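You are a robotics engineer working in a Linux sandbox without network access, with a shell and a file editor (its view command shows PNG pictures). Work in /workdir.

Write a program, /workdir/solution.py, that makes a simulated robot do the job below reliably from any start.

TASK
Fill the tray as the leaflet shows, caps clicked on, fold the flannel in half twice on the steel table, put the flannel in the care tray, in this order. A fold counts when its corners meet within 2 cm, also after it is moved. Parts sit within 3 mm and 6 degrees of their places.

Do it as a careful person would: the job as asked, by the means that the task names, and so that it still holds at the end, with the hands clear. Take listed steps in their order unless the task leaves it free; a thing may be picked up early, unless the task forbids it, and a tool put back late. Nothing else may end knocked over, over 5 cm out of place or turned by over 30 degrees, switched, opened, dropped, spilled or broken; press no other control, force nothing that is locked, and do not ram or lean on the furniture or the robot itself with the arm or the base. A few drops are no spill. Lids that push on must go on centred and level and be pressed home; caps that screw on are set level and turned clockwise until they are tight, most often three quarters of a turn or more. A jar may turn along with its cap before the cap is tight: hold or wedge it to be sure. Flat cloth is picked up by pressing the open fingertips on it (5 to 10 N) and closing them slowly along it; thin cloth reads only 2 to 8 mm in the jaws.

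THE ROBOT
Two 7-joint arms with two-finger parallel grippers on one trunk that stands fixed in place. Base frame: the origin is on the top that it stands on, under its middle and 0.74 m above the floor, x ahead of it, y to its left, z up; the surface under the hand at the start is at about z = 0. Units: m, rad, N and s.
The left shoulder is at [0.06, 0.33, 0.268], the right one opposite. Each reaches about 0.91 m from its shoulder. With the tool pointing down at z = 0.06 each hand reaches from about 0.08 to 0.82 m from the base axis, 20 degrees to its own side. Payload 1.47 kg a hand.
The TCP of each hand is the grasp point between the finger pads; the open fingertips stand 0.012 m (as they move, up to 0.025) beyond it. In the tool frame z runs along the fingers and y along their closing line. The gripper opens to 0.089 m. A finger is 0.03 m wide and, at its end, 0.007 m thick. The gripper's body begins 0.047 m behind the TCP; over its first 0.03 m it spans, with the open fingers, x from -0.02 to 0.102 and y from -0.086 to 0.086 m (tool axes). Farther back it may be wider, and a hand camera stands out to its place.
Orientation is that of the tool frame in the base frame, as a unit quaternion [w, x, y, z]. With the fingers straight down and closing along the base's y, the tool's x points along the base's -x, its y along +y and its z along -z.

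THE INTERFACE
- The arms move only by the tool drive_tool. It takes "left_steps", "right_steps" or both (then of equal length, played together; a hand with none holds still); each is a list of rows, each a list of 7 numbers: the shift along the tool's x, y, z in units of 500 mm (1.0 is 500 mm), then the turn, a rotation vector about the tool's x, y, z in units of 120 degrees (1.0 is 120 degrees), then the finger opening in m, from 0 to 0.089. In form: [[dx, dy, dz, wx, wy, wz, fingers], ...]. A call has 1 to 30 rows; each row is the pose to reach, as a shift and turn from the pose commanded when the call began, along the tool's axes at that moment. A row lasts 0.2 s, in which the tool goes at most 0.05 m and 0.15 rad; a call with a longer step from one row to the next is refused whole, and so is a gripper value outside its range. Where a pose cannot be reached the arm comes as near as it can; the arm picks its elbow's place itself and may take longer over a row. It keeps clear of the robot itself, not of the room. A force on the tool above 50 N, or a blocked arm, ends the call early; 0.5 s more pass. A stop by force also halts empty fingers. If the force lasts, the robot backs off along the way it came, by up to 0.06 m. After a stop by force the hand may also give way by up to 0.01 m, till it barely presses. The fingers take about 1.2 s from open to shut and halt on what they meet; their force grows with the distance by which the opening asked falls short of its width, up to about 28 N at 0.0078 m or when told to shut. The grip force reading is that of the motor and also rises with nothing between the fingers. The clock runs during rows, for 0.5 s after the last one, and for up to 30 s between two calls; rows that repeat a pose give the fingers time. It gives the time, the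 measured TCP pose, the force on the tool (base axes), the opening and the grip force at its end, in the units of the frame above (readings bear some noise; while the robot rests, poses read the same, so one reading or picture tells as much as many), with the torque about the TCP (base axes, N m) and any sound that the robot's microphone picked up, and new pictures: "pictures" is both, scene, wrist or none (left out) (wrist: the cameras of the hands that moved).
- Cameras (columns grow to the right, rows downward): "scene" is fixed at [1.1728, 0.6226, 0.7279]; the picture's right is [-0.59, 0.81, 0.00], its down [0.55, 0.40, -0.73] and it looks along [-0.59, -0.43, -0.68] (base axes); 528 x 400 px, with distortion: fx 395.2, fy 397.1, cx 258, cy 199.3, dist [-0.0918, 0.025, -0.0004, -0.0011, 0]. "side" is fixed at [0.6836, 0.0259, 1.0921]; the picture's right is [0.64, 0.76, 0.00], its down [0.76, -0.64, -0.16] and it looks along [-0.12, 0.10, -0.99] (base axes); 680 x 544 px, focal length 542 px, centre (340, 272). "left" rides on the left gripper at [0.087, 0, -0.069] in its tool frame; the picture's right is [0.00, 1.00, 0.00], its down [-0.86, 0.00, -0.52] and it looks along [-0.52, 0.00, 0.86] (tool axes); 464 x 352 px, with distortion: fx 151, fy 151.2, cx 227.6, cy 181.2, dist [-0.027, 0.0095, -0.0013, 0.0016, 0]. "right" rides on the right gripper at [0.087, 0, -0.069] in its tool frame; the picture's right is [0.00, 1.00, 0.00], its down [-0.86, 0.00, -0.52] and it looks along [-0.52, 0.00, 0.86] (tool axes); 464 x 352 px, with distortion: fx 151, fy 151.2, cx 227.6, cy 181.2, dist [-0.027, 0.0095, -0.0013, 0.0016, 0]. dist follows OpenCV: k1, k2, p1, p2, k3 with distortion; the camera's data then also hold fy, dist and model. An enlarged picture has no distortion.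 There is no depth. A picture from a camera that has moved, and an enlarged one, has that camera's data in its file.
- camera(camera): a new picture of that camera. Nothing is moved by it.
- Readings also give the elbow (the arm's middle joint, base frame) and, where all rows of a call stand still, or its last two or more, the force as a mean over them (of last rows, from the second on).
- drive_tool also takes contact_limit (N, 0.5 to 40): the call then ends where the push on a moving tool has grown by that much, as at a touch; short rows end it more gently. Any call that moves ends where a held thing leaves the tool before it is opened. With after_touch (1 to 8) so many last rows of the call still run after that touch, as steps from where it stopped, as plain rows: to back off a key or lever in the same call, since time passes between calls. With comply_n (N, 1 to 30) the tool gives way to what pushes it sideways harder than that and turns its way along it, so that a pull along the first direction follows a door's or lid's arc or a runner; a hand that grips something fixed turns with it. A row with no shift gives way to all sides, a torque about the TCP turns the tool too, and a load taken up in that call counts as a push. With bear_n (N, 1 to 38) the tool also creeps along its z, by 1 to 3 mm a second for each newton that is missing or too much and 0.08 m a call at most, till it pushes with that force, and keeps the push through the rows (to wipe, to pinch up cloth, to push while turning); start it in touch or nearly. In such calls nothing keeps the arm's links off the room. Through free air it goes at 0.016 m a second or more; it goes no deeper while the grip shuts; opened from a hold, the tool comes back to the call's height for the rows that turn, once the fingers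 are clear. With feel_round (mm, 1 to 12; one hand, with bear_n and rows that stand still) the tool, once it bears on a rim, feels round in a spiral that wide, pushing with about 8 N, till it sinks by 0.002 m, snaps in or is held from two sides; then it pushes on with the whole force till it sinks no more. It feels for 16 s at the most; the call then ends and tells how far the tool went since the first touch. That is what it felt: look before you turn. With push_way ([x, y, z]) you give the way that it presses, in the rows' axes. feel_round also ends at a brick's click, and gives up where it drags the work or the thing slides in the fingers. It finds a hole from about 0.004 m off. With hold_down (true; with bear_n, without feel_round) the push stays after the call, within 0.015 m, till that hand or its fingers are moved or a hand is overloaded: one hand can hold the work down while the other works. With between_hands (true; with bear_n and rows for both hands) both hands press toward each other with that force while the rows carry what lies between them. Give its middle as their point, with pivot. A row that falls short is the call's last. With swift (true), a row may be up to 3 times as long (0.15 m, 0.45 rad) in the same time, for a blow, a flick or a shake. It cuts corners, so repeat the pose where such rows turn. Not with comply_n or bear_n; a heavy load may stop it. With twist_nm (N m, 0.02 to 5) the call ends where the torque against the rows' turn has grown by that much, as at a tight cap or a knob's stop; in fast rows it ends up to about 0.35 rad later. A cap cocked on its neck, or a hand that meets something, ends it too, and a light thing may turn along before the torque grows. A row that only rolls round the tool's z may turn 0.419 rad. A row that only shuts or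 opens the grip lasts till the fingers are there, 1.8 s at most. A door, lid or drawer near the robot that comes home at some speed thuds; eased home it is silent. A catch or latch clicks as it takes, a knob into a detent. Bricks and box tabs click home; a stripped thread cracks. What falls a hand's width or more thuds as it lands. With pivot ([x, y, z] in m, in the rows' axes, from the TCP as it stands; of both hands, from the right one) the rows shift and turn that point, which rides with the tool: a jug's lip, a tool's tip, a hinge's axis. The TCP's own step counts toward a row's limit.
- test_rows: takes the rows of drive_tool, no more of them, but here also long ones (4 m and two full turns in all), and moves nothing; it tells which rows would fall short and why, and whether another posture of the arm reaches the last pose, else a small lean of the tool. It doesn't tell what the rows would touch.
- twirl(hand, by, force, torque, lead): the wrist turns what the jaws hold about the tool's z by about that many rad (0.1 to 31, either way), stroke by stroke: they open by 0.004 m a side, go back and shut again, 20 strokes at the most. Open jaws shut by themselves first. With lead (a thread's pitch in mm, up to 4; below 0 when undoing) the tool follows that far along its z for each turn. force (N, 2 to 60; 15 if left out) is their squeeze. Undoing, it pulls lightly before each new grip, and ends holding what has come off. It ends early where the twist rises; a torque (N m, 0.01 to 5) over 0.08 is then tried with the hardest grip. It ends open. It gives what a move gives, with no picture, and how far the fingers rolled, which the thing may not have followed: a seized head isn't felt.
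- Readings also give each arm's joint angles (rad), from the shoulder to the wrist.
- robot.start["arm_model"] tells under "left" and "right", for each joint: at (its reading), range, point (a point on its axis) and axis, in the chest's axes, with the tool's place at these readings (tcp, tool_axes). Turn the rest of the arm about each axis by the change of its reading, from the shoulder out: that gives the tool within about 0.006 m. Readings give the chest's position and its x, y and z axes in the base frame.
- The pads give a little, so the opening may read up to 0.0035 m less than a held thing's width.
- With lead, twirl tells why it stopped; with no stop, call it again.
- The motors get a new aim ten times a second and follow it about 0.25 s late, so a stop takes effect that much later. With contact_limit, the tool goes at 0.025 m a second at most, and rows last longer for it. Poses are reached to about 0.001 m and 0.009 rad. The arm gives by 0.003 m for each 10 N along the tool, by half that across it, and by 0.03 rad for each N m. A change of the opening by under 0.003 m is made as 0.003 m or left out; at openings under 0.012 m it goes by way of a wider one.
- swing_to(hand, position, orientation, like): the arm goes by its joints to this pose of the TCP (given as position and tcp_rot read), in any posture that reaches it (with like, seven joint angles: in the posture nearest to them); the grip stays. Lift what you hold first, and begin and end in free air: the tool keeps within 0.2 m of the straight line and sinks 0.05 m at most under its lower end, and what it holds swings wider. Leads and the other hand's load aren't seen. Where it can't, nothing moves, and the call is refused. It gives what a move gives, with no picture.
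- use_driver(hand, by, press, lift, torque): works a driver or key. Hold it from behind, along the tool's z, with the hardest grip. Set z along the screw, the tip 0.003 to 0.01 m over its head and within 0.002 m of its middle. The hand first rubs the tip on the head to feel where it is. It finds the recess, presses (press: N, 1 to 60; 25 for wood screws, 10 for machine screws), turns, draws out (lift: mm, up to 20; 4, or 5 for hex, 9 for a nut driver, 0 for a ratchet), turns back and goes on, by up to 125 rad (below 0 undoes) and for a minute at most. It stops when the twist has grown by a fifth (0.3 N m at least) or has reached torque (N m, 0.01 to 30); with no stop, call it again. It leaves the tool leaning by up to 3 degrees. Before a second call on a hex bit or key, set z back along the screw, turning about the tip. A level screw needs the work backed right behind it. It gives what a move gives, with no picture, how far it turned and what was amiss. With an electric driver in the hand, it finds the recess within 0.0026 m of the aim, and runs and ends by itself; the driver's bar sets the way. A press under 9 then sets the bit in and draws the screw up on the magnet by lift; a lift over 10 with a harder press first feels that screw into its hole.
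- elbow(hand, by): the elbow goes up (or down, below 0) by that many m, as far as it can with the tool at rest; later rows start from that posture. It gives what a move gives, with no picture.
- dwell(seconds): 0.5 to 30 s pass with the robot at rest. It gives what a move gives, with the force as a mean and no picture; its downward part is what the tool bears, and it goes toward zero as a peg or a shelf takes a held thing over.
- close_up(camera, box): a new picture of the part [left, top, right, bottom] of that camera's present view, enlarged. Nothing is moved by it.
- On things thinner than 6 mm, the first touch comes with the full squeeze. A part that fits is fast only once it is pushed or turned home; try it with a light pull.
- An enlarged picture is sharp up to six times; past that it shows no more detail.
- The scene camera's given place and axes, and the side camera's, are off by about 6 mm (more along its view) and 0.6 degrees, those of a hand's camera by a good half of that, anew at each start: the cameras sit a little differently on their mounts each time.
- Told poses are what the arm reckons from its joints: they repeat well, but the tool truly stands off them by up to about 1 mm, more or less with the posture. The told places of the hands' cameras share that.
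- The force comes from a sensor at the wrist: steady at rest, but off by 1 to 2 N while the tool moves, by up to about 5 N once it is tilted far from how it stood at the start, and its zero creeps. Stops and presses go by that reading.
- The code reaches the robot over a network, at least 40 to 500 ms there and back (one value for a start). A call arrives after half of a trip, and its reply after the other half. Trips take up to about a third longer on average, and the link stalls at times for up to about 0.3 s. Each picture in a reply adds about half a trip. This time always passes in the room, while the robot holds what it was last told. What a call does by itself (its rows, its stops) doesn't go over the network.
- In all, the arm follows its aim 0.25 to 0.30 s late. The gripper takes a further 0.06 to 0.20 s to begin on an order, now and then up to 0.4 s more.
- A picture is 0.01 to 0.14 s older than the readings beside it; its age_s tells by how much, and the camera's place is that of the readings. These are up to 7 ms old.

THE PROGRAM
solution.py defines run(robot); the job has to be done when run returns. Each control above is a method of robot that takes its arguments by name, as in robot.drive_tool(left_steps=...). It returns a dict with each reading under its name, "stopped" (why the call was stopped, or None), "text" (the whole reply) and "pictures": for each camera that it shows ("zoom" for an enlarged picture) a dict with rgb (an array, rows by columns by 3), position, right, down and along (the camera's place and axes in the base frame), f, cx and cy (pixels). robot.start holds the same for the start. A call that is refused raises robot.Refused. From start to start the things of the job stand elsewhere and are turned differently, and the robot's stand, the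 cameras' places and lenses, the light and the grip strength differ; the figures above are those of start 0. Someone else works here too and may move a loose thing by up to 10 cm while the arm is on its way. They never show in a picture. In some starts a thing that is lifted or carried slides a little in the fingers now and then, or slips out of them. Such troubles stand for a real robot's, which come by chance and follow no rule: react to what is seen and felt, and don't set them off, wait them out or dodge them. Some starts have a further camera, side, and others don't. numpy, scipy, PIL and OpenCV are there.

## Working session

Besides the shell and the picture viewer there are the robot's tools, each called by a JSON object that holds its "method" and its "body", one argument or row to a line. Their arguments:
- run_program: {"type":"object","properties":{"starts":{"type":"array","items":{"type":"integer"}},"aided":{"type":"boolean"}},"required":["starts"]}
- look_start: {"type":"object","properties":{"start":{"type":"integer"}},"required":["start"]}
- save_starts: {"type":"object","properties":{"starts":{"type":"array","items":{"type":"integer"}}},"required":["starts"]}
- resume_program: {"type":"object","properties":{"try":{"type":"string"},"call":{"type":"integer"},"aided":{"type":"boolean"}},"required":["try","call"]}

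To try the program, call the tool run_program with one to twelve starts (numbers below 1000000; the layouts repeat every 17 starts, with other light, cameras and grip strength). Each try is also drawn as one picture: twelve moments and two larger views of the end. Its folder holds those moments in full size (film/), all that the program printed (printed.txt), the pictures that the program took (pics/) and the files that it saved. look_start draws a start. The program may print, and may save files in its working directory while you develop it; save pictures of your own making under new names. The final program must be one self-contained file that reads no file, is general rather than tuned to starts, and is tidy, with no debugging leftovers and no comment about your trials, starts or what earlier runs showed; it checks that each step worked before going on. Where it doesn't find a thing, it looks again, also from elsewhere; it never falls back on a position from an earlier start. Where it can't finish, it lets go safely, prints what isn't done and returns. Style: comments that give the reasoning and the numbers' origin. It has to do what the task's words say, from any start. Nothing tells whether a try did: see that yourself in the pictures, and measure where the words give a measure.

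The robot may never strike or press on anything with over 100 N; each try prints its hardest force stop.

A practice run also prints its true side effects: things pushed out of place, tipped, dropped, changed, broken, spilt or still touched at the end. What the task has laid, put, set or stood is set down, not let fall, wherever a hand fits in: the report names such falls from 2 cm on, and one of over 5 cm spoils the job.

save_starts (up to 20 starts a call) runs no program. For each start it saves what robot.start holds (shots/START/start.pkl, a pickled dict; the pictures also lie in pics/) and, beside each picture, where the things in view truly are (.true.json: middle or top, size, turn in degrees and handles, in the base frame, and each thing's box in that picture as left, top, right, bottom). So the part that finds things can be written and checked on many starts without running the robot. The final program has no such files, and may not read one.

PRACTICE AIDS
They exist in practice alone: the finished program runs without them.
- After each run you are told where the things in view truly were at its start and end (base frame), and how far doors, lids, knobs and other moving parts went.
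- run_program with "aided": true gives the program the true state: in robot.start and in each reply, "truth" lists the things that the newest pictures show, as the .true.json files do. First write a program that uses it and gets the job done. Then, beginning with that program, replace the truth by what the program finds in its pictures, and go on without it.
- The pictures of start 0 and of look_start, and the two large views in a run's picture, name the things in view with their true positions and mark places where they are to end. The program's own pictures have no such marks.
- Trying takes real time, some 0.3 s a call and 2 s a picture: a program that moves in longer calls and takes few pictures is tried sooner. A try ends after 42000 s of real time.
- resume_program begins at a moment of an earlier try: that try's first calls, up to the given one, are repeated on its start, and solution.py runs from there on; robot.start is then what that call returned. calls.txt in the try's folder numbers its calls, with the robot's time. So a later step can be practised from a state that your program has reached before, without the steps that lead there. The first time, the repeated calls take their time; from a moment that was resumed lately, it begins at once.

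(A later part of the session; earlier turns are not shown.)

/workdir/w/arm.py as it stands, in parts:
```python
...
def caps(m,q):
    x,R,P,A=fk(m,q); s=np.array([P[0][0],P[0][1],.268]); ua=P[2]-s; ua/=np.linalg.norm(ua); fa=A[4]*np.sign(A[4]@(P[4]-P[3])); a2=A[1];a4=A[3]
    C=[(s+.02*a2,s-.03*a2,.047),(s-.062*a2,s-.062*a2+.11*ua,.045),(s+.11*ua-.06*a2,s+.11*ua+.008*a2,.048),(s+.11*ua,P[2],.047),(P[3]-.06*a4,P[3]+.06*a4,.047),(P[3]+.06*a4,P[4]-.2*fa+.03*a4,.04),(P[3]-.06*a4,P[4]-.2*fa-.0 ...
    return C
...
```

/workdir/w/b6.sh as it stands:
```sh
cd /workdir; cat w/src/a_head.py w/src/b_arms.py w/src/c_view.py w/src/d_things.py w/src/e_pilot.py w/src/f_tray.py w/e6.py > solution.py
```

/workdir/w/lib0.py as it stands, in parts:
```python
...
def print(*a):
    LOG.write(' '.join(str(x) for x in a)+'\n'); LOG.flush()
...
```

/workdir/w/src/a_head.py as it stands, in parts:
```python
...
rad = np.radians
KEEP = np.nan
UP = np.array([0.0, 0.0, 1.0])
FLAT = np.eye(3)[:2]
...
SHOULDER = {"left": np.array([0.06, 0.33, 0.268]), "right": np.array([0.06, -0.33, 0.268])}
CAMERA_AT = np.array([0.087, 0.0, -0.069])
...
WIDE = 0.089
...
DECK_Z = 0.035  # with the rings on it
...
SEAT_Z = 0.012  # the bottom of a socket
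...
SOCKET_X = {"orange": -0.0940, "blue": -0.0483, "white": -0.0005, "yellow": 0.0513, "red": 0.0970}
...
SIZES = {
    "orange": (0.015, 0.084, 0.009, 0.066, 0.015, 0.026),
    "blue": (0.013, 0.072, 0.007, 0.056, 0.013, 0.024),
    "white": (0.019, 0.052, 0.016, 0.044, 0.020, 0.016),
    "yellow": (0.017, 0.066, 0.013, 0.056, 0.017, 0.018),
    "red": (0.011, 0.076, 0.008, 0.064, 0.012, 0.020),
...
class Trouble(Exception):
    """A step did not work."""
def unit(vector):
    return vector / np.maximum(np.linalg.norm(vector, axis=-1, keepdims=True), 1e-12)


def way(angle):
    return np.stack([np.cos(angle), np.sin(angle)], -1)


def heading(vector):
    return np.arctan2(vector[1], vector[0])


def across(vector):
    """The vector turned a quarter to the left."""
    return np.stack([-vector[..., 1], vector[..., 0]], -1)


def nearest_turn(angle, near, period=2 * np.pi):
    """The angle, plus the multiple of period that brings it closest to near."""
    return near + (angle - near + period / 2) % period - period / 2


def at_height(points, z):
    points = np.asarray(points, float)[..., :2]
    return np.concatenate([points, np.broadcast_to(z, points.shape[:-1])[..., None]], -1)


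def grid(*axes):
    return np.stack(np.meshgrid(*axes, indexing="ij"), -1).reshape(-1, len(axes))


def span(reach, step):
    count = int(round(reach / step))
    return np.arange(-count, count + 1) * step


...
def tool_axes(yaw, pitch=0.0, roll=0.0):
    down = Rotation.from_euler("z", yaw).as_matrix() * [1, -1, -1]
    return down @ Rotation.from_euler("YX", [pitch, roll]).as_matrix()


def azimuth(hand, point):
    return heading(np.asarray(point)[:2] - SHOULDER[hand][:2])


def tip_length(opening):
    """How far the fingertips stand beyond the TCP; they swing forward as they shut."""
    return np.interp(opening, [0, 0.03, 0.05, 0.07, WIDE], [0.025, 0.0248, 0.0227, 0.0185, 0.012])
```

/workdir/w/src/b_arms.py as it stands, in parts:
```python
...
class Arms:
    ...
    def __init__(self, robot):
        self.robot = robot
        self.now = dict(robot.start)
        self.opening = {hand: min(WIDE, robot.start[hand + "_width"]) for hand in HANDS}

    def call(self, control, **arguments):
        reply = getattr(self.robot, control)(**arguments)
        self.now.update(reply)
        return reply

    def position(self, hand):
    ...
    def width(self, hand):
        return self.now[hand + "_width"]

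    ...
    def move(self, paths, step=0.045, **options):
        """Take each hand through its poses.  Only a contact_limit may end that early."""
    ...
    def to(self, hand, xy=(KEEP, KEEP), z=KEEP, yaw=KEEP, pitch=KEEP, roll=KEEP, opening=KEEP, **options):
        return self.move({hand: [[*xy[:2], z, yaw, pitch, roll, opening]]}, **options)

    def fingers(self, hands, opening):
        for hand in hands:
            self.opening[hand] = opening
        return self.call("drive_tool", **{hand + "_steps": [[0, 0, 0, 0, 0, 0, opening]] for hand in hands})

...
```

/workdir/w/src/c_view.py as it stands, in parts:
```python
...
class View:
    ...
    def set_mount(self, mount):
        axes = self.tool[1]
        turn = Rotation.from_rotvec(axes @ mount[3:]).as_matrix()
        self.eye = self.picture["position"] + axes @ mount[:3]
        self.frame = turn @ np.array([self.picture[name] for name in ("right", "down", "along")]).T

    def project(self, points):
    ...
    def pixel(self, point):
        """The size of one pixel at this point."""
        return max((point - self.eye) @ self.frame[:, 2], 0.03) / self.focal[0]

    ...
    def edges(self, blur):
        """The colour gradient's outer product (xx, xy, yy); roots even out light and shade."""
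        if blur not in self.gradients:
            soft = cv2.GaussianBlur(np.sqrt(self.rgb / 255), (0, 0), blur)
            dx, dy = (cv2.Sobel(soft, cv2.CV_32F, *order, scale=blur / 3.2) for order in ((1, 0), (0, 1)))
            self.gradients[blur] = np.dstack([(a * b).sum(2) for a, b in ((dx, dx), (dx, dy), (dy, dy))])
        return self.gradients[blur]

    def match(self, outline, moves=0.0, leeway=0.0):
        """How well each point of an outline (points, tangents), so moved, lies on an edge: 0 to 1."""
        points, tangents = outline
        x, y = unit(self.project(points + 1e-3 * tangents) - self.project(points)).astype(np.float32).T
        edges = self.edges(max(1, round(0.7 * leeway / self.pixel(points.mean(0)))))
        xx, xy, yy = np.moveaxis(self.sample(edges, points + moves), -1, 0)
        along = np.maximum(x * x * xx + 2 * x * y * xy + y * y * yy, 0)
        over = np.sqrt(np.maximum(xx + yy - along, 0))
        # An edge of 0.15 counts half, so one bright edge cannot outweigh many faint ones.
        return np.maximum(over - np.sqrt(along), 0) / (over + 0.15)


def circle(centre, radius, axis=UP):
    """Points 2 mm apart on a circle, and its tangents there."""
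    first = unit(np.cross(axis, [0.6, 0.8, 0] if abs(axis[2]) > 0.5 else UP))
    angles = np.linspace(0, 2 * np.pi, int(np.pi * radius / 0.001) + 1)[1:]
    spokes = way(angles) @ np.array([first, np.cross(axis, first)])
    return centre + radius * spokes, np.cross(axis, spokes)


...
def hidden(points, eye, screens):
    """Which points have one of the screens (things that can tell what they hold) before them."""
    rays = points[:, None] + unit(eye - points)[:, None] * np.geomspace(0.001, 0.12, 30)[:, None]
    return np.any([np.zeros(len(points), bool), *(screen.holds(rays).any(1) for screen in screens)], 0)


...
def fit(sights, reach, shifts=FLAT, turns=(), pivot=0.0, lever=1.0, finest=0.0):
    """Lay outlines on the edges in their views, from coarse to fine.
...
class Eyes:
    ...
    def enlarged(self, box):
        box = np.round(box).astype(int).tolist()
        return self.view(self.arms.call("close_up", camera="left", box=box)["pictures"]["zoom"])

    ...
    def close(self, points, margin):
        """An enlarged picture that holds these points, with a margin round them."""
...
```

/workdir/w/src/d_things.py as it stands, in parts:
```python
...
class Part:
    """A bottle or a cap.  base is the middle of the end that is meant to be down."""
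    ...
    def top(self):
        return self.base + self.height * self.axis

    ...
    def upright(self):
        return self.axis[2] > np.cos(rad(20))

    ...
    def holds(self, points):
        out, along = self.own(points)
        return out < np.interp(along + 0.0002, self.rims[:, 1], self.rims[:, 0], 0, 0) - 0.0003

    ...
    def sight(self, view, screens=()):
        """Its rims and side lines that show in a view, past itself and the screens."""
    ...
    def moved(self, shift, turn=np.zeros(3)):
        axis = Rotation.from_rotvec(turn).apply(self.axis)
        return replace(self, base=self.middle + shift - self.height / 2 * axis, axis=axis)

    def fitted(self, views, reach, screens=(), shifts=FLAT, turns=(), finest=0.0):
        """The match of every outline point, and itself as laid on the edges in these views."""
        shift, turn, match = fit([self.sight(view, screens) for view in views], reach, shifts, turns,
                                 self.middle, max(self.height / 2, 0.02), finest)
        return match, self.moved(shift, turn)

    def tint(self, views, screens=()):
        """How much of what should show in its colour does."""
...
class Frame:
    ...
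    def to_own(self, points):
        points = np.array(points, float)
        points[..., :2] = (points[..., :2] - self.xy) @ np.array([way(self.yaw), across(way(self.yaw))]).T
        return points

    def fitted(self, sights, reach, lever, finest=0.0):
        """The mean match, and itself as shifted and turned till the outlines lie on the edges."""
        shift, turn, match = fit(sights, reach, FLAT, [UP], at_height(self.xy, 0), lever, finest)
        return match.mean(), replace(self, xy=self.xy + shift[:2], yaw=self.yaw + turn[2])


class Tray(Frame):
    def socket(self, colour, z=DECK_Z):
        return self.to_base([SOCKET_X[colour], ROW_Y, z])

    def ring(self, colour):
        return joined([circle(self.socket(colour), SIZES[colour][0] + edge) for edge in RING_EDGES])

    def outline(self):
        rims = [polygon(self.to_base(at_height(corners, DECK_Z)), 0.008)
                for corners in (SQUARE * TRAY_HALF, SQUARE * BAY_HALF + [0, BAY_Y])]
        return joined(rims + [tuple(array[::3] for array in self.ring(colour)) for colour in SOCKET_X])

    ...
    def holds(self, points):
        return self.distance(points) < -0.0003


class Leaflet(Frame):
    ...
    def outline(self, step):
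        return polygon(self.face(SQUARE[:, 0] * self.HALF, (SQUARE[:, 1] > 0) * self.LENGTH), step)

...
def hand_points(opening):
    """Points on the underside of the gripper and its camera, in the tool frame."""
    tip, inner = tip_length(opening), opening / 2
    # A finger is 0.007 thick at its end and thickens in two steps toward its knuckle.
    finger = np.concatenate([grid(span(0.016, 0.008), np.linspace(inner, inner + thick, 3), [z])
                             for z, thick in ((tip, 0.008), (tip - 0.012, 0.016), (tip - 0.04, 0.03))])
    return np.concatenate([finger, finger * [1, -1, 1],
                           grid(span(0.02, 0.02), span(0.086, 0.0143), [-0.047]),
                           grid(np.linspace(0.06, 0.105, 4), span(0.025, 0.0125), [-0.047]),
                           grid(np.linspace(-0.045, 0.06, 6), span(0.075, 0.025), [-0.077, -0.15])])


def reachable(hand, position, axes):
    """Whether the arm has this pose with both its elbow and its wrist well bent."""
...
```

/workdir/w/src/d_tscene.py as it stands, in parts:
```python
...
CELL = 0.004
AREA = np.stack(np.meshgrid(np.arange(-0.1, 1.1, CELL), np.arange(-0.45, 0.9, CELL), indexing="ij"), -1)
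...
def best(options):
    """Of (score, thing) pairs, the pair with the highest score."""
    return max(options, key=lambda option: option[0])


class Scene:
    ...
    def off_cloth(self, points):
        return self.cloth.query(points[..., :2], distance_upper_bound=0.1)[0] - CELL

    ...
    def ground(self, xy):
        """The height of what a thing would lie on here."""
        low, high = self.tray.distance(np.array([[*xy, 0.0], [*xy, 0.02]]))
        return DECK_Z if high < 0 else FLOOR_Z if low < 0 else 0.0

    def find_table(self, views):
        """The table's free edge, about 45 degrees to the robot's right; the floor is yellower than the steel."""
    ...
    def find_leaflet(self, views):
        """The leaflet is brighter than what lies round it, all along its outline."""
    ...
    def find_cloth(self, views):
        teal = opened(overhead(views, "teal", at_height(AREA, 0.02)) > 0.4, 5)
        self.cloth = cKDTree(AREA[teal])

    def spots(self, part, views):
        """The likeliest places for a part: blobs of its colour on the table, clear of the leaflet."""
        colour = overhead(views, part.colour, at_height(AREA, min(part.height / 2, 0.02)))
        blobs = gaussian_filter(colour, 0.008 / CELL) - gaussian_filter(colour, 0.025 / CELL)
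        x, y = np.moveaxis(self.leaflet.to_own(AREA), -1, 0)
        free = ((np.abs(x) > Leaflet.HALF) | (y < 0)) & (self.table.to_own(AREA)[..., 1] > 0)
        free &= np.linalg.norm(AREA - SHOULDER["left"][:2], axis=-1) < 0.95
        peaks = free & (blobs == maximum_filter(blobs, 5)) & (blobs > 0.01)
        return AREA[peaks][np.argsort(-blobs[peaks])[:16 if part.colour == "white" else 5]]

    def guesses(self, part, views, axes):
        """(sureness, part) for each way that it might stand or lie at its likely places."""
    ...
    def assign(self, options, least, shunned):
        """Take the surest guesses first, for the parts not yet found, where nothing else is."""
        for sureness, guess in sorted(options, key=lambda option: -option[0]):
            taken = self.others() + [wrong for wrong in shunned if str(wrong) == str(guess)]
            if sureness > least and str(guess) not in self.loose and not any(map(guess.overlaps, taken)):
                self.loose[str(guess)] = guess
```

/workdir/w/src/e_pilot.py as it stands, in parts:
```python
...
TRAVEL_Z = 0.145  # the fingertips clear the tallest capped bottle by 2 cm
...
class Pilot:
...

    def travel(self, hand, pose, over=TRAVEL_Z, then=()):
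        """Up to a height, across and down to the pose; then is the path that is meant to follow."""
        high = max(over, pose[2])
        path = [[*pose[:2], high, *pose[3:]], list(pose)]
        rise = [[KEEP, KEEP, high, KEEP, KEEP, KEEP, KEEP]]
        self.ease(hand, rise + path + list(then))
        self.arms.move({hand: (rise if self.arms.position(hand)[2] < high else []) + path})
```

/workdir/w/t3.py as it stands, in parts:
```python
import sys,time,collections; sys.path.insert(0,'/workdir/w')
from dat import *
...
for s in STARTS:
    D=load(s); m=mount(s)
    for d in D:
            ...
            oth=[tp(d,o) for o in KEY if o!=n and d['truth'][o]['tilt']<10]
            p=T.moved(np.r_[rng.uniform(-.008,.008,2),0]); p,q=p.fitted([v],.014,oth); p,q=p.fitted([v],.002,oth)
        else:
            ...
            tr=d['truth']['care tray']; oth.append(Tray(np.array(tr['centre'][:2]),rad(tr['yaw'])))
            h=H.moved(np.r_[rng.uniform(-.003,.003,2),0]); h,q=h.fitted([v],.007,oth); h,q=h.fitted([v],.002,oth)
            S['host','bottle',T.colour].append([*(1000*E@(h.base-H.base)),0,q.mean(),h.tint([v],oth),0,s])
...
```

```bash
cd /workdir && cat > w/sub.py <<'E'
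def sub(f,*pairs):
    f=f if f.startswith('/') else '/workdir/w/src/'+f
    s=open(f).read()
    for a,b in pairs:
        assert s.count(a)==1,(f,s.count(a),a); s=s.replace(a,b)
    open(f,'w').write(s)
E
cat > w/src/e_scout.py <<'E'

# ---------------------------------------------------------------- looking about

PARTS = [Part(colour, kind) for kind in ("bottle", "cap") for colour in SOCKET_X]
FALLEN = [-UP, *at_height(way(rad(np.arange(0, 360, 20))), 0)]
SURVEY_Z = 0.357  # over the leaflet's top
# Where the camera goes for a survey (degrees and distance from the shoulder): first, and if that fails.
STATIONS = (((-50, 0.55), (-15, 0.55), (20, 0.55)), ((25, 0.4), (5, 0.7), (-20, 0.38), (-60, 0.38)))
TILES = (0, 0, 0.625, 0.625), (0.375, 0, 1, 0.625)  # the part of a picture that the gripper leaves free


def evidence(match):
    """Outline points that match speak for a pose, and those that don't against it."""
    return np.sum(match - 0.2)


class Scout:
    """Carries the left hand's camera about and keeps the scene up to date."""

    def __init__(self, arms, eyes, scene, pilot):
        self.arms, self.eyes, self.scene, self.pilot = arms, eyes, scene, pilot
        self.shunned = []  # guesses that a close look has refuted
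        self.options = []

    def station(self, xy, z, pitch=rad(18)):
        """A pose at a height with the camera over a place, or as near as the arm gets."""
        yaw, shoulder = azimuth("left", xy), SHOULDER["left"][:2]
        for distance in np.arange(max(np.linalg.norm(xy - shoulder), 0.3), 0.2, -0.02):
            axes = tool_axes(yaw, pitch)
            position = at_height(shoulder + distance * way(yaw) - (axes @ CAMERA_AT)[:2], z)
            if reachable("left", position, axes):
                break
        return np.array([*position, yaw, pitch, 0, KEEP])

    def survey(self, stations):
        views = []
        for turn, distance in stations:
            self.pilot.travel("left", self.station(SHOULDER["left"][:2] + distance * way(rad(turn)), SURVEY_Z))
            whole = self.eyes.whole()
            views += [whole, *(self.eyes.enlarged(np.tile(whole.size, 2) * tile) for tile in TILES)]
        return views

    def take_stock(self):
        """Find everything for the first time."""
        scene, views = self.scene, []
        for stations in STATIONS:
            views += self.survey(stations)
            scene.find_table(views[::3])
            if scene.find_leaflet(views[::3]) and scene.find_tray(views):
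                break
        else:
            raise Trouble("the leaflet or the tray is not to be seen")
        self.calibrate()
        for view in views:
            view.set_mount(self.eyes.mount)
        self.sort_out(views)

    def calibrate(self):
        """Find how the camera sits on its mount: seen from all sides, the rings must stay where they are."""
        tray, seen = self.scene.tray, []
        middle = tray.socket("white")
        for z, turn in ((0.24, -90), (0.24, 30), (0.24, 150), (0.145, 90), (0.145, -30), (0.145, -150)):
            self.pilot.travel("left", [*middle[:2], z, azimuth("left", middle) + rad(turn), 0, 0, WIDE])
            view = self.eyes.close([tray.socket(colour) for colour in SOCKET_X], 0.03)
            _, rough = tray.fitted([sight(view, tray.outline())], 0.015, 0.15)
            for colour in SOCKET_X:
                shift, _, match = fit([sight(view, rough.ring(colour))], 0.003)
                if match.sum() > 0.35 * len(rough.ring(colour)[0]):
                    seen.append((view, colour, view.project(rough.socket(colour) + shift)))
        if len(seen) < 15:
            raise Trouble("the tray's rings are not to be seen")

        def misses(guess):
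            # The mount is off by about 3.5 mm and 0.35 degrees; a ring is found within 0.3 mm.
            rows = [guess[:3] / 0.0035, guess[3:6] / 0.006]
            for view, colour, where in seen:
                view.set_mount(guess[:6])
                rows.append((view.project(Tray(guess[6:8], guess[8]).socket(colour)) - where) * view.pixel(middle) / 0.0003)
            return np.concatenate(rows)

        found = least_squares(misses, np.r_[np.zeros(6), tray.xy, tray.yaw], loss="soft_l1", x_scale=0.001).x
        self.eyes.mount, self.scene.tray = found[:6], Tray(found[6:8], found[8])

    def sort_out(self, views):
        """Find the flannel and the loose parts; what doesn't clearly stand may have fallen over."""
        scene = self.scene
        scene.find_cloth(views)
        scene.loose, self.shunned = {}, []
        wanted = [part for part in PARTS if str(part) not in map(str, scene.placed)]
        self.options = [option for part in wanted for option in scene.guesses(part, views, [UP])]
        scene.assign(self.options, 0.3, [])
        self.options += [option for part in wanted if str(part) not in scene.loose
                         for option in scene.guesses(part, views, [UP, *FALLEN])]
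        scene.assign(self.options, 0.12, [])

    def find_tray(self):
        for stations in STATIONS:
            views = self.survey(stations)
            if self.scene.find_tray(views):
                return views
        raise Trouble("the tray is not to be seen")

    def follow_tray(self, view, screens=()):
        """Keep up with the tray, which creeps when it is pressed; tells whether it is still about there."""
        tray = self.scene.tray
        match, tray = tray.fitted([sight(view, tray.outline(), [*self.scene.others(), *screens])], 0.012, 0.15)
        if match > 0.3:
            self.scene.tray = tray
        return match > 0.3

    def recognise(self, part, views, reach, shifts=FLAT, turns=()):
        """The part as these close views show it near where it is thought to be, or None."""
        screens = [self.scene.tray, *self.scene.others(part)]
        options = []
        for guess in (part, replace(part, base=part.top, axis=-part.axis)):
            _, guess = guess.fitted(views, reach, screens, shifts, turns)
            match, guess = guess.fitted(views, 0.002, screens, shifts, turns)
            options.append((evidence(match), match.mean(), guess))
        _, match, guess = best(options)
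        return guess if match > 0.27 and guess.tint(views, screens) > 0.3 else None

    def inspect(self, part):
        """Look at a guess from three sides, and find how the part stands or lies there."""
        views = []
        for turn in (-120, 0, 120):
            xy = part.middle[:2] + 0.09 * way(azimuth("left", part.middle) + rad(turn))
            pose = self.station(xy, TRAVEL_Z + 0.01)
            if self.scene.room(pose[:3] + hand_points(WIDE) @ tool_axes(*pose[3:6]).T, []) > 0:
                self.pilot.travel("left", pose)
                views.append(self.eyes.close(part.middle, 0.07))
        fits = [replace(part, axis=axis, base=part.middle - part.height / 2 * axis).fitted(
            views, 0.024, [self.scene.tray], np.eye(3), finest=0.0015) for axis in (UP, *FALLEN)]
        guess = best((evidence(match), guess) for match, guess in fits)[1]
        tilts = np.linalg.svd(guess.axis[None])[2][1:]
        return self.recognise(guess, views, 0.006, np.eye(3), tilts)

    def search(self, part):
        """Make sure of a part whose place is in doubt, trying one guess after the other."""
        scene = self.scene
        for stations in (None, *STATIONS[::-1]):
            if stations:
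                self.sort_out(self.survey(stations))
            for _ in range(3):
                if str(part) not in scene.loose:
                    break
                found = self.inspect(scene.loose[str(part)])
                if found:
                    scene.loose[str(part)] = found
                    return
                self.shunned.append(scene.loose.pop(str(part)))
                scene.assign(self.options, 0.12, self.shunned)
        raise Trouble("it is not to be seen")
E
cat > w/src/f_tray.py <<'E'

# ---------------------------------------------------------------- filling the tray

WRIST_TURN = rad(160)  # the last joint turns 175 degrees each way
SQUEEZE = 0.008  # asking this much under a width gives the whole grip force
PAD = 0.015  # half a finger's width
CARRY_Z = 0.118  # a carried part's lowest point passes over the tallest capped bottle, 0.104
STEEPEST, FLATTEST = rad(-25), rad(76)  # beyond these pitches the camera or the wrist meets the table


@dataclass
class Stance:
    """A pose of the left hand at a part; the hand comes down aside of it by that vector."""
    position: np.ndarray
    yaw: float
    pitch: float
    merit: float = 0.0
    opening: float = KEEP
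    room: float = 0.0
    aside: np.ndarray = field(default_factory=lambda: np.zeros(3))

    def pose(self, shift=0.0, opening=KEEP):
        return [*(self.position + shift), self.yaw, self.pitch, 0, opening]


def stances_round(point, in_tool, pitch, turns=span(WRIST_TURN, rad(5))):
    """The stances, all round, that bring a point of the tool frame to this point."""
    return [Stance(point - tool_axes(yaw, pitch) @ in_tool, yaw, pitch, -0.01 * abs(pitch))
            for yaw in azimuth("left", point) + turns]


class Filler:
    """Puts the bottles in their sockets and the caps on the bottles, with the left hand."""

    def __init__(self, arms, eyes, scene, pilot, scout):
        self.arms, self.eyes, self.scene, self.pilot, self.scout = arms, eyes, scene, pilot, scout
        self.hold = None  # the held part, with its base and axis in the tool frame

    def fill(self):
        """Bottles first, then caps.  After a setback the others go first, which also makes room."""
        scene = self.scene
        # Working outward, the camera looks over sockets that are still empty.
        outward = way(scene.tray.yaw) @ way(azimuth("left", scene.tray.socket("white")))
        setbacks = dict.fromkeys(sorted(PARTS, key=lambda part: outward * SOCKET_X[part.colour]), 0)
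        upset = False
        while setbacks:
            part = min(setbacks, key=lambda part: (part.kind, setbacks[part]))
            if setbacks[part] > 4:
                raise Trouble(f"the {part} could not be placed")
            try:
                if upset:
                    self.free_hand()
                    self.scout.sort_out(self.scout.find_tray())
                    upset = False
                self.bring(part, again=setbacks[part] > 0)
                del setbacks[part]
            except Trouble as trouble:
                print(f"Setback with the {part}: {trouble}")
                setbacks[part] += 1
                upset = True

    def bring(self, part, again):
        scene, name = self.scene, str(part)
        sounds = len(self.arms.heard)
        home = again and self.look_at_seat(part)
        if not home:
            if again or name not in scene.loose or not scene.loose[name].upright:
                self.scout.search(part)
            # A cap that is upside down takes two quarter turns, and maybe a move to a roomy place first.
            for _ in range(3):
                if not scene.loose[name].upright:
                    self.pick(name)
                    self.set_down()
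                    self.scout.search(part)
            self.pick(name)
            self.insert(part)
            home = self.look_at_seat(part, self.arms.pose("left")[3:5])
        if not home:
            raise Trouble("it is not in its place")
        for force in (33, 40, 40):
            if part.kind == "cap" and "snap" not in self.arms.heard[sounds:]:
                self.press(home, force)
        if part.kind == "cap" and "snap" not in self.arms.heard[sounds:]:
            print(f"The {part} is pressed home, but was not heard to click.")
        scene.loose.pop(name, None)
        scene.placed.append(part)

    def choose(self, part, stances, openings, ignore=(), mind_cloth=True):
        """The best of these stances at a part, with the best of these openings."""
        others = self.scene.others(part, *ignore)
        foot, now = circle(part.base, part.radius)[0][::4], self.arms.pose("left")[3]
        options = []
        for stance in stances:
            axes, toward = tool_axes(stance.yaw, stance.pitch), azimuth("left", stance.position)
            yaw = nearest_turn(stance.yaw, toward)
            if abs(yaw - toward) > WRIST_TURN or not all(reachable("left", stance.position + z * UP, axes) for z in (0, 0.12)):
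                continue
            screened = hidden(foot, stance.position + axes @ CAMERA_AT + 0.03 * UP, others).mean()
            for opening in openings:
                room = self.scene.room(stance.position + hand_points(opening) @ axes.T, others, mind_cloth)
                # Room counts up to 12 mm; a wide opening, a clear view and a short turn count for less.
                merit = (stance.merit + min(room, 0.012) + 0.4 * opening - 0.004 * screened
                         - 0.0005 * (abs(yaw - now) + abs(yaw - toward)))
                options.append((merit - (room < 0), replace(stance, yaw=yaw, opening=opening, room=room)))
        if not options:
            raise Trouble("its place is out of reach")
        return best(options)[1]

    def plan_grasp(self, part):
        """How to take a part; the pads are to hold it in the way that it will be put down."""
        scene, tip = self.scene, tip_length(2 * part.radius)
        openings = 2 * (part.radius + np.array([0.011, 0.007, 0.004]))
        # A bottle is taken high enough for the fingertips to stay over the deck, a cap just over its rim.
        grip = DECK_Z - SEAT_Z + 0.009 if part.kind == "bottle" else 0.004
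        stances = []
        if part.upright:
            for pitch in rad([0, 10, 20, 30]):
                # A leaning finger has a lower corner, and the part is taken toward that corner.
                on_tips = np.array([-PAD * np.sin(pitch), 0, tip])
                stances += stances_round(part.base + (grip + 0.009 * np.sin(pitch)) * UP, on_tips, pitch)
        else:
            # Pitching the hand up turns whatever points to the camera's side upward.  Only a
            # grasp that leans the other way leaves enough pitch for a quarter turn.
            lying = part.axis[2] > -0.7
            length, depth = (part.height / 2, part.radius) if lying else (part.radius, part.height / 2)
            yaws = heading(part.axis) + rad(np.add.outer([0, 180], [-8, 0, 8])) if lying else span(np.pi, rad(10))
            for yaw in yaws.ravel():
                forward = not lying or way(yaw) @ part.axis[:2] > 0
                for pitch in rad([-20, -15, 0, 15, 30]):
                    point = part.middle + at_height((max(grip, PAD + 0.002) - length) * forward * way(yaw),
                                                    0.0015 + PAD * abs(np.sin(pitch)) - depth)
                    skew = abs(across(way(yaw)) @ part.axis[:2])
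                    stances.append(Stance(point - tip * tool_axes(yaw, pitch)[:, 2], yaw, pitch,
                                          0.015 * (forward and pitch < 0) - 0.03 * skew - 0.002 * abs(pitch)))
        on_table = part.upright and part.base[2] < 0.003
        stance = self.choose(part, stances, openings, mind_cloth=on_table)
        cloth = scene.cloth.data[scene.cloth.query_ball_point(part.base[:2], 0.06)]
        if stance.room < 0 and on_table and len(cloth):
            # The flannel's edge lies over it: reach in under that from the side, with the pads' edges.
            away = at_height(unit(part.base[:2] - cloth.mean(0)), 0)
            stances = [replace(stance, position=stance.position + 0.006 * away, aside=0.035 * away)
                       for stance in stances if abs(way(stance.yaw) @ away[:2]) > 0.98]
            stance = self.choose(part, stances, openings[1:], mind_cloth=False)
        if stance.room < -0.003:
            raise Trouble("there is no room for the hand")
        return stance

    def confirm(self, part):
        """Look at the part under the hand once more, for it may have been moved."""
        view = self.eyes.close([part.base, part.top], 0.03)
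        seen = self.scout.recognise(part, [view], 0.014, turns=() if abs(part.axis[2]) > 0.7 else [UP])
        if seen is None or seen.axis @ part.axis < 0:
            raise Trouble("it is not as it was seen")
        self.scene.loose[str(part)] = seen
        return seen

    def pick(self, name):
        arms, scene = self.arms, self.scene
        for _ in range(3):
            part = scene.loose[name]
            stance = self.plan_grasp(part)
            # The fingertips wait over the tallest loose thing.
            tallest = max(DECK_Z, *(max(other.top[2], other.base[2], 2 * other.radius) for other in scene.loose.values()))
            hover = stance.aside + max(tallest + 0.04 - stance.position[2], 0.02) * UP
            self.pilot.travel("left", stance.pose(hover, stance.opening), then=[stance.pose()])
            seen = self.confirm(part)
            if np.linalg.norm(seen.middle - part.middle) < 0.005:
                break
        else:
            raise Trouble("it does not keep still")
        stance.position = stance.position + seen.middle - part.middle
        arms.move({"left": [stance.pose(shift) for shift in (hover, stance.aside, 0)]}, step=0.005, contact_limit=6)
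        if np.linalg.norm(arms.position("left") - stance.position) > 0.004:
            raise Trouble("the hand met something")
        part, seen = seen, self.confirm(seen)
        shift = seen.middle - part.middle
        if abs(shift @ across(way(stance.yaw)).tolist().__add__([0])) > 0.006:
            raise Trouble("it has moved")
        if np.linalg.norm(shift) > 0.002:
            arms.move({"left": [stance.pose(shift)]}, step=0.005, contact_limit=6)
        arms.fingers(["left"], 2 * part.radius - SQUEEZE)
        axes = arms.axes("left")
        # The pads bring the part to their middle.
        self.hold = replace(part, base=(seen.base - arms.position("left")) @ axes * [1, 0, 1],
                            axis=unit(seen.axis @ axes * [1, 0, 1]))
        del scene.loose[name]
        if abs(arms.width("left") - 2 * part.radius) > 0.005:
            raise Trouble("the fingers did not get it")
        if stance.aside.any():
            arms.move({"left": [stance.pose(stance.aside + 0.002 * UP)]}, step=0.01)

    def carried(self):
        axes = self.arms.axes("left")
        return replace(self.hold, base=self.arms.position("left") + axes @ self.hold.base, axis=axes @ self.hold.axis)

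    def upright_pitch(self):
        """The pitch at which the held part stands upright."""
        return np.arctan2(self.hold.axis[0], -self.hold.axis[2])

    def carry(self, stance, rise):
        """Take the held part, slowly, to this height over a stance."""
        drop = max(-(tool_axes(0, pitch) @ end)[2] + self.hold.radius * abs(np.sin(pitch - self.upright_pitch()))
                   for pitch in np.linspace(self.arms.pose("left")[4], stance.pitch, 5)
                   for end in (self.hold.base, self.hold.top))
        self.pilot.travel("left", stance.pose(rise * UP), max(CARRY_Z + drop, TRAVEL_Z), [stance.pose()], step=0.03)

    def check_hold(self, *points):
        """See how the part sits in the fingers now; it can slide and tip between the pads."""
        part, position, axes = self.carried(), self.arms.position("left"), self.arms.axes("left")
        view = self.eyes.close([part.base, part.top, *points], 0.035)
        _, part = part.fitted([view], 0.012, [self.scene.tray], axes.T[::2], axes.T[1:2])
        match, part = part.fitted([view], 0.002, [self.scene.tray], axes.T, axes.T[1:2])
        if match.mean() < 0.22:
            raise Trouble("it is not to be seen in the fingers")
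        self.hold = replace(part, base=(part.base - position) @ axes, axis=part.axis @ axes)
        return view

    def sink(self, depth, force, step=0.002):
        """Straight down by up to this depth, till the push reaches the force."""
        return self.arms.to("left", z=self.arms.position("left")[2] - depth, step=step, contact_limit=force)

    def let_go(self, opening):
        self.arms.fingers(["left"], opening)
        self.hold = None
        self.arms.to("left", z=self.arms.position("left")[2] + 0.03, step=0.015)

    def insert(self, part):
        """Bring the held part into its socket or onto its bottle's neck, and let go once it is down."""
        arms, scene = self.arms, self.scene
        bottle = Part(part.colour, "bottle")
        depth = DECK_Z - SEAT_Z if part.kind == "bottle" else bottle.height - SIZES[part.colour][3]
        for _ in range(5):
            seat = scene.seat(part)
            stances = stances_round(seat.base, self.hold.base, self.upright_pitch())
            stance = self.choose(seat, stances, [2 * part.radius + 0.01], [bottle], mind_cloth=False)
            if stance.room < -0.004:
                raise Trouble("there is no room for the hand")
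            self.carry(stance, depth + 0.02)
            view = self.check_hold(scene.tray.socket(part.colour))
            held = self.carried()
            if not self.scout.follow_tray(view, [held]):
                self.scout.find_tray()
                continue
            if held.axis[2] < np.cos(rad(2.5)):
                continue
            # Socket and neck leave about 1 mm of play, so both ends are taken from the same picture.
            screens = [held, *scene.others(bottle)]
            mouth = (sight(view, scene.tray.ring(part.colour), screens) if part.kind == "bottle"
                     else scene.seat(bottle).sight(view, [scene.tray, *screens]))
            goal = scene.seat(part).base + fit([mouth], 0.002)[0]
            for _ in range(2):
                target = arms.position("left") + goal + (depth + 0.003) * UP - self.carried().base
                arms.to("left", target, target[2], step=0.02)
            self.sink(depth + 0.005, 4)
            if self.carried().base[2] - goal[2] > 0.5 * depth:
                arms.call("drive_tool", left_steps=[[0, 0, 0, 0, 0, 0, arms.opening["left"]]] * 5, bear_n=8,
                          feel_round=4, push_way=(-UP @ arms.axes("left")).tolist())
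                self.sink(max(self.carried().base[2] - goal[2], 0) + 0.001, 4)
            self.check_hold()
            if self.carried().base[2] - goal[2] < 0.5 * depth:
                return self.let_go(stance.opening)
        raise Trouble("it does not go in")

    def look_at_seat(self, part, turn=None):
        """The part as it is seen in its place, or None.  A cap may still stand a little high."""
        seat = self.scene.seat(part)
        pose = self.scout.station(seat.base[:2], TRAVEL_Z + 0.01)
        if turn is not None:
            pose = [*self.arms.position("left")[:2], TRAVEL_Z + 0.01, *turn, 0, KEEP]
        self.pilot.travel("left", pose)
        view = self.eyes.close(seat.middle, 0.09)
        screens = [self.scene.tray, *self.scene.others(part, Part(part.colour, "bottle"))]
        self.scout.follow_tray(view, [seat])
        seat = self.scene.seat(part)
        match, seen = seat.fitted([view], 0.004, screens, np.eye(3))
        return seen if match.mean() > 0.27 and seen.tint([view], screens) > 0.3 else None

    def press(self, cap, force):
        """Press a cap home with the shut fingertips; between the pads it would only slide."""
        cap = self.scene.seat(cap)
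        stances = [stance for pitch in rad([0, 10, 20]) for stance in
                   stances_round(cap.top, np.array([-PAD * (pitch > 0), 0, tip_length(0)]), pitch)]
        stance = self.choose(cap, stances, [0.0], [Part(cap.colour, "bottle")], mind_cloth=False)
        self.arms.fingers(["left"], 0)
        self.pilot.travel("left", stance.pose(0.008 * UP))
        # The arm gives by 12 mm under 40 N.
        self.sink(0.025, force)
        self.arms.move({"left": [stance.pose(0.02 * UP)]}, step=0.02)

    def set_down(self):
        """Put the held part on a roomy spot of the table, as nearly upright as the hand can turn it."""
        arms, scene = self.arms, self.scene
        arms.to("left", z=max(arms.position("left")[2], TRAVEL_Z + 0.02), step=0.03)
        self.check_hold()
        part = self.hold
        pitches = nearest_turn(self.upright_pitch() + rad(np.array([0, -90, 90, 180])), 0)
        pitch = next(pitch for pitch in pitches if STEEPEST < pitch < FLATTEST)
        lean = abs(np.cos(pitch - self.upright_pitch()))
        height = lean * part.height / 2 + (1 - lean) * part.radius
        # From the side, the wrist keeps its usual bend however far the hand is pitched.
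        turns, stances = rad(np.array([-120, -100, -80, 80, 100, 120])), []
        for distance, turn in grid(np.arange(0.34, 0.7, 0.03), rad(np.arange(-70, 40, 4))):
            xy = SHOULDER["left"][:2] + distance * way(turn)
            if (scene.table.to_own(xy)[1] > 0.09 and not scene.ground(xy)
                    and scene.room(circle(at_height(xy, 0.01), 0.055)[0][::8], scene.others()) > 0
                    and min([1, *(other.distance(at_height(xy, 0.01)) for other in scene.others())]) > 0.05):
                for stance in stances_round(at_height(xy, height + 0.003), part.middle, pitch, turns):
                    stances.append(replace(stance, merit=-0.02 * abs(distance - 0.5)))
        stance = self.choose(self.carried(), stances, [2 * part.radius + 0.016])
        if stance.room < -0.003:
            raise Trouble("there is no room to put it down")
        self.carry(stance, 0.015)
        self.check_hold()
        self.sink(self.carried().middle[2] - height + 0.003, 3)
        scene.loose[str(part)] = self.carried()
        self.let_go(stance.opening)

    def free_hand(self):
        """After a setback, put down what the hand still holds."""
        arms = self.arms
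        if self.hold and abs(arms.width("left") - 2 * self.hold.radius) < 0.005:
            self.set_down()
        else:
            self.let_go(min(max(arms.opening["left"], arms.width("left") + 0.01), WIDE))
        arms.to("left", z=max(arms.position("left")[2], TRAVEL_Z))
        arms.fingers(["left"], WIDE)
E
python3 - <<'E'
import sys; sys.path.insert(0,'/workdir/w')
from sub import sub
sub('f_tray.py',("if abs(shift @ across(way(stance.yaw)).tolist().__add__([0])) > 0.006:","if abs(shift[:2] @ across(way(stance.yaw))) > 0.006:"))
sub('e_pilot.py',("over=TRAVEL_Z, then=()):","over=TRAVEL_Z, then=(), step=0.045):"),("else []) + path})","else []) + path}, step)"))
sub('b_arms.py',("        self.opening = {","        self.heard = []\n        self.opening = {"),("        self.now.update(reply)\n","        self.now.update(reply)\n        self.heard += reply.get(\"heard\", \"\").replace(\",\", \" \").split()\n"))
sub('d_tscene.py',("& (self.table.to_own(AREA)[..., 1] > 0)\n","& (np.abs(self.table.to_own(AREA)[..., 1] - 0.36) < 0.36)\n"),("axis=-1) < 0.95","axis=-1) < 0.92"),
("        return self.cloth.query(points[..., :2], distance_upper_bound=0.1)[0] - CELL","        return self.cloth.query(points[..., :2], distance_upper_bound=0.1)[0] - CELL"))
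sub('c_view.py',("        edges = self.edges(max(1, round(0.7 * leeway / self.pixel(points.mean(0)))))","        # The outlines themselves are true to about 0.5 mm.\n        edges = self.edges(max(1, round(0.7 * max(leeway, 0.0005) / self.pixel(points.mean(0)))))"))
sub('d_things.py',("[-0.077, -0.15])])","[-0.077, -0.15]),\n                           grid(span(0.045, 0.045), span(0.045, 0.045), [-0.11, -0.19, -0.23, -0.27])])"))
E
sed -i 's/p,q=p.fitted/q,p=p.fitted/g; s/h,q=h.fitted/q,h=h.fitted/g; s/S\[d\[.tag.\],T.kind,T.colour\]/S[d["tag"],T.kind,"white" if T.colour=="white" else "col"]/; s/S\[.host.,.bottle.,T.colour\]/S["host","bottle","white" if T.colour=="white" else "col"]/; s/m=mount(s)/m=mount(s)-[0,0,.001,0,0,0]/' w/t3.py; python3 w/t3.py
```

```text
host bottle col        mean [-0.74 -0.32  0.    0.  ] sd [0.68 0.47 0.   0.  ] max 2.1 q 0.42 0.48 tint 0.90 t 0.00
host bottle white      mean [-0.56  0.01  0.    0.  ] sd [2.44 0.67 0.   0.  ] max 7.4 q 0.29 0.34 tint 0.41 t 0.00
hover bottle col       mean [-0.73 -0.25  0.    0.  ] sd [0.45 0.48 0.   0.  ] max 1.7 q 0.43 0.49 tint 0.75 t 0.06
hover bottle white     mean [-0.77 -0.12  0.    0.  ] sd [0.56 0.48 0.   0.  ] max 1.5 q 0.40 0.43 tint 0.42 t 0.06
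hover cap col          mean [-0.32 -0.16  0.    0.  ] sd [0.52 0.53 0.   0.  ] max 1.1 q 0.39 0.50 tint 0.75 t 0.05
hover cap white        mean [-0.14 -0.    0.    0.  ] sd [0.53 0.4  0.   0.  ] max 0.9 q 0.55 0.59 tint 0.59 t 0.05
lifted bottle col      mean [-0.95 -0.16 -0.07 -0.17] sd [0.52 0.54 0.56 0.31] max 1.8 q 0.34 0.41 tint 0.62 t 0.07
lifted bottle white    mean [-0.56 -0.05 -0.16 -0.18] sd [0.62 0.39 0.47 0.13] max 1.5 q 0.34 0.38 tint 0.36 t 0.08
lifted cap col         mean [-0.45 -0.27 -0.29  0.56] sd [0.6  0.45 0.45 0.3 ] max 1.7 q 0.35 0.48 tint 0.75 t 0.05
lifted cap white       mean [-0.41 -0.35 -0.41  0.57] sd [0.52 0.43 0.41 0.19] max 1.1 q 0.43 0.48 tint 0.37 t 0.06
low bottle col         mean [-0.94 -0.28  0.    0.  ] sd [0.58 0.56 0.   0.  ] max 2.2 q 0.34 0.42 tint 0.64 t 0.06
low bottle white       mean [-0.9 -0.2  0.   0. ] sd [0.65 0.5  0.   0.  ] max 1.8 q 0.31 0.38 tint 0.37 t 0.06
low cap col            mean [ 0.02 -0.28  0.    0.  ] sd [0.49 0.56 0.   0.  ] max 1.5 q 0.41 0.54 tint 0.76 t 0.05
low cap white          mean [ 0.11 -0.23  0.    0.  ] sd [0.37 0.63 0.   0.  ] max 1.5 q 0.46 0.57 tint 0.42 t 0.05
over bottle col        mean [-0.65 -0.17  0.17 -0.22] sd [0.64 0.49 0.9  0.41] max 2.0 q 0.35 0.40 tint 0.64 t 0.07
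over bottle white      mean [-0.74 -0.1  -0.41 -0.28] sd [0.54 0.66 0.6  0.42] max 1.8 q 0.32 0.38 tint 0.38 t 0.08
over cap col           mean [-0.6  -0.23 -0.53  0.53] sd [0.63 0.48 0.47 0.53] max 1.6 q 0.38 0.46 tint 0.77 t 0.05
over cap white         mean [-0.98 -0.19 -0.78  0.9 ] sd [0.71 0.39 0.56 0.25] max 2.1 q 0.35 0.43 tint 0.35 t 0.05
```

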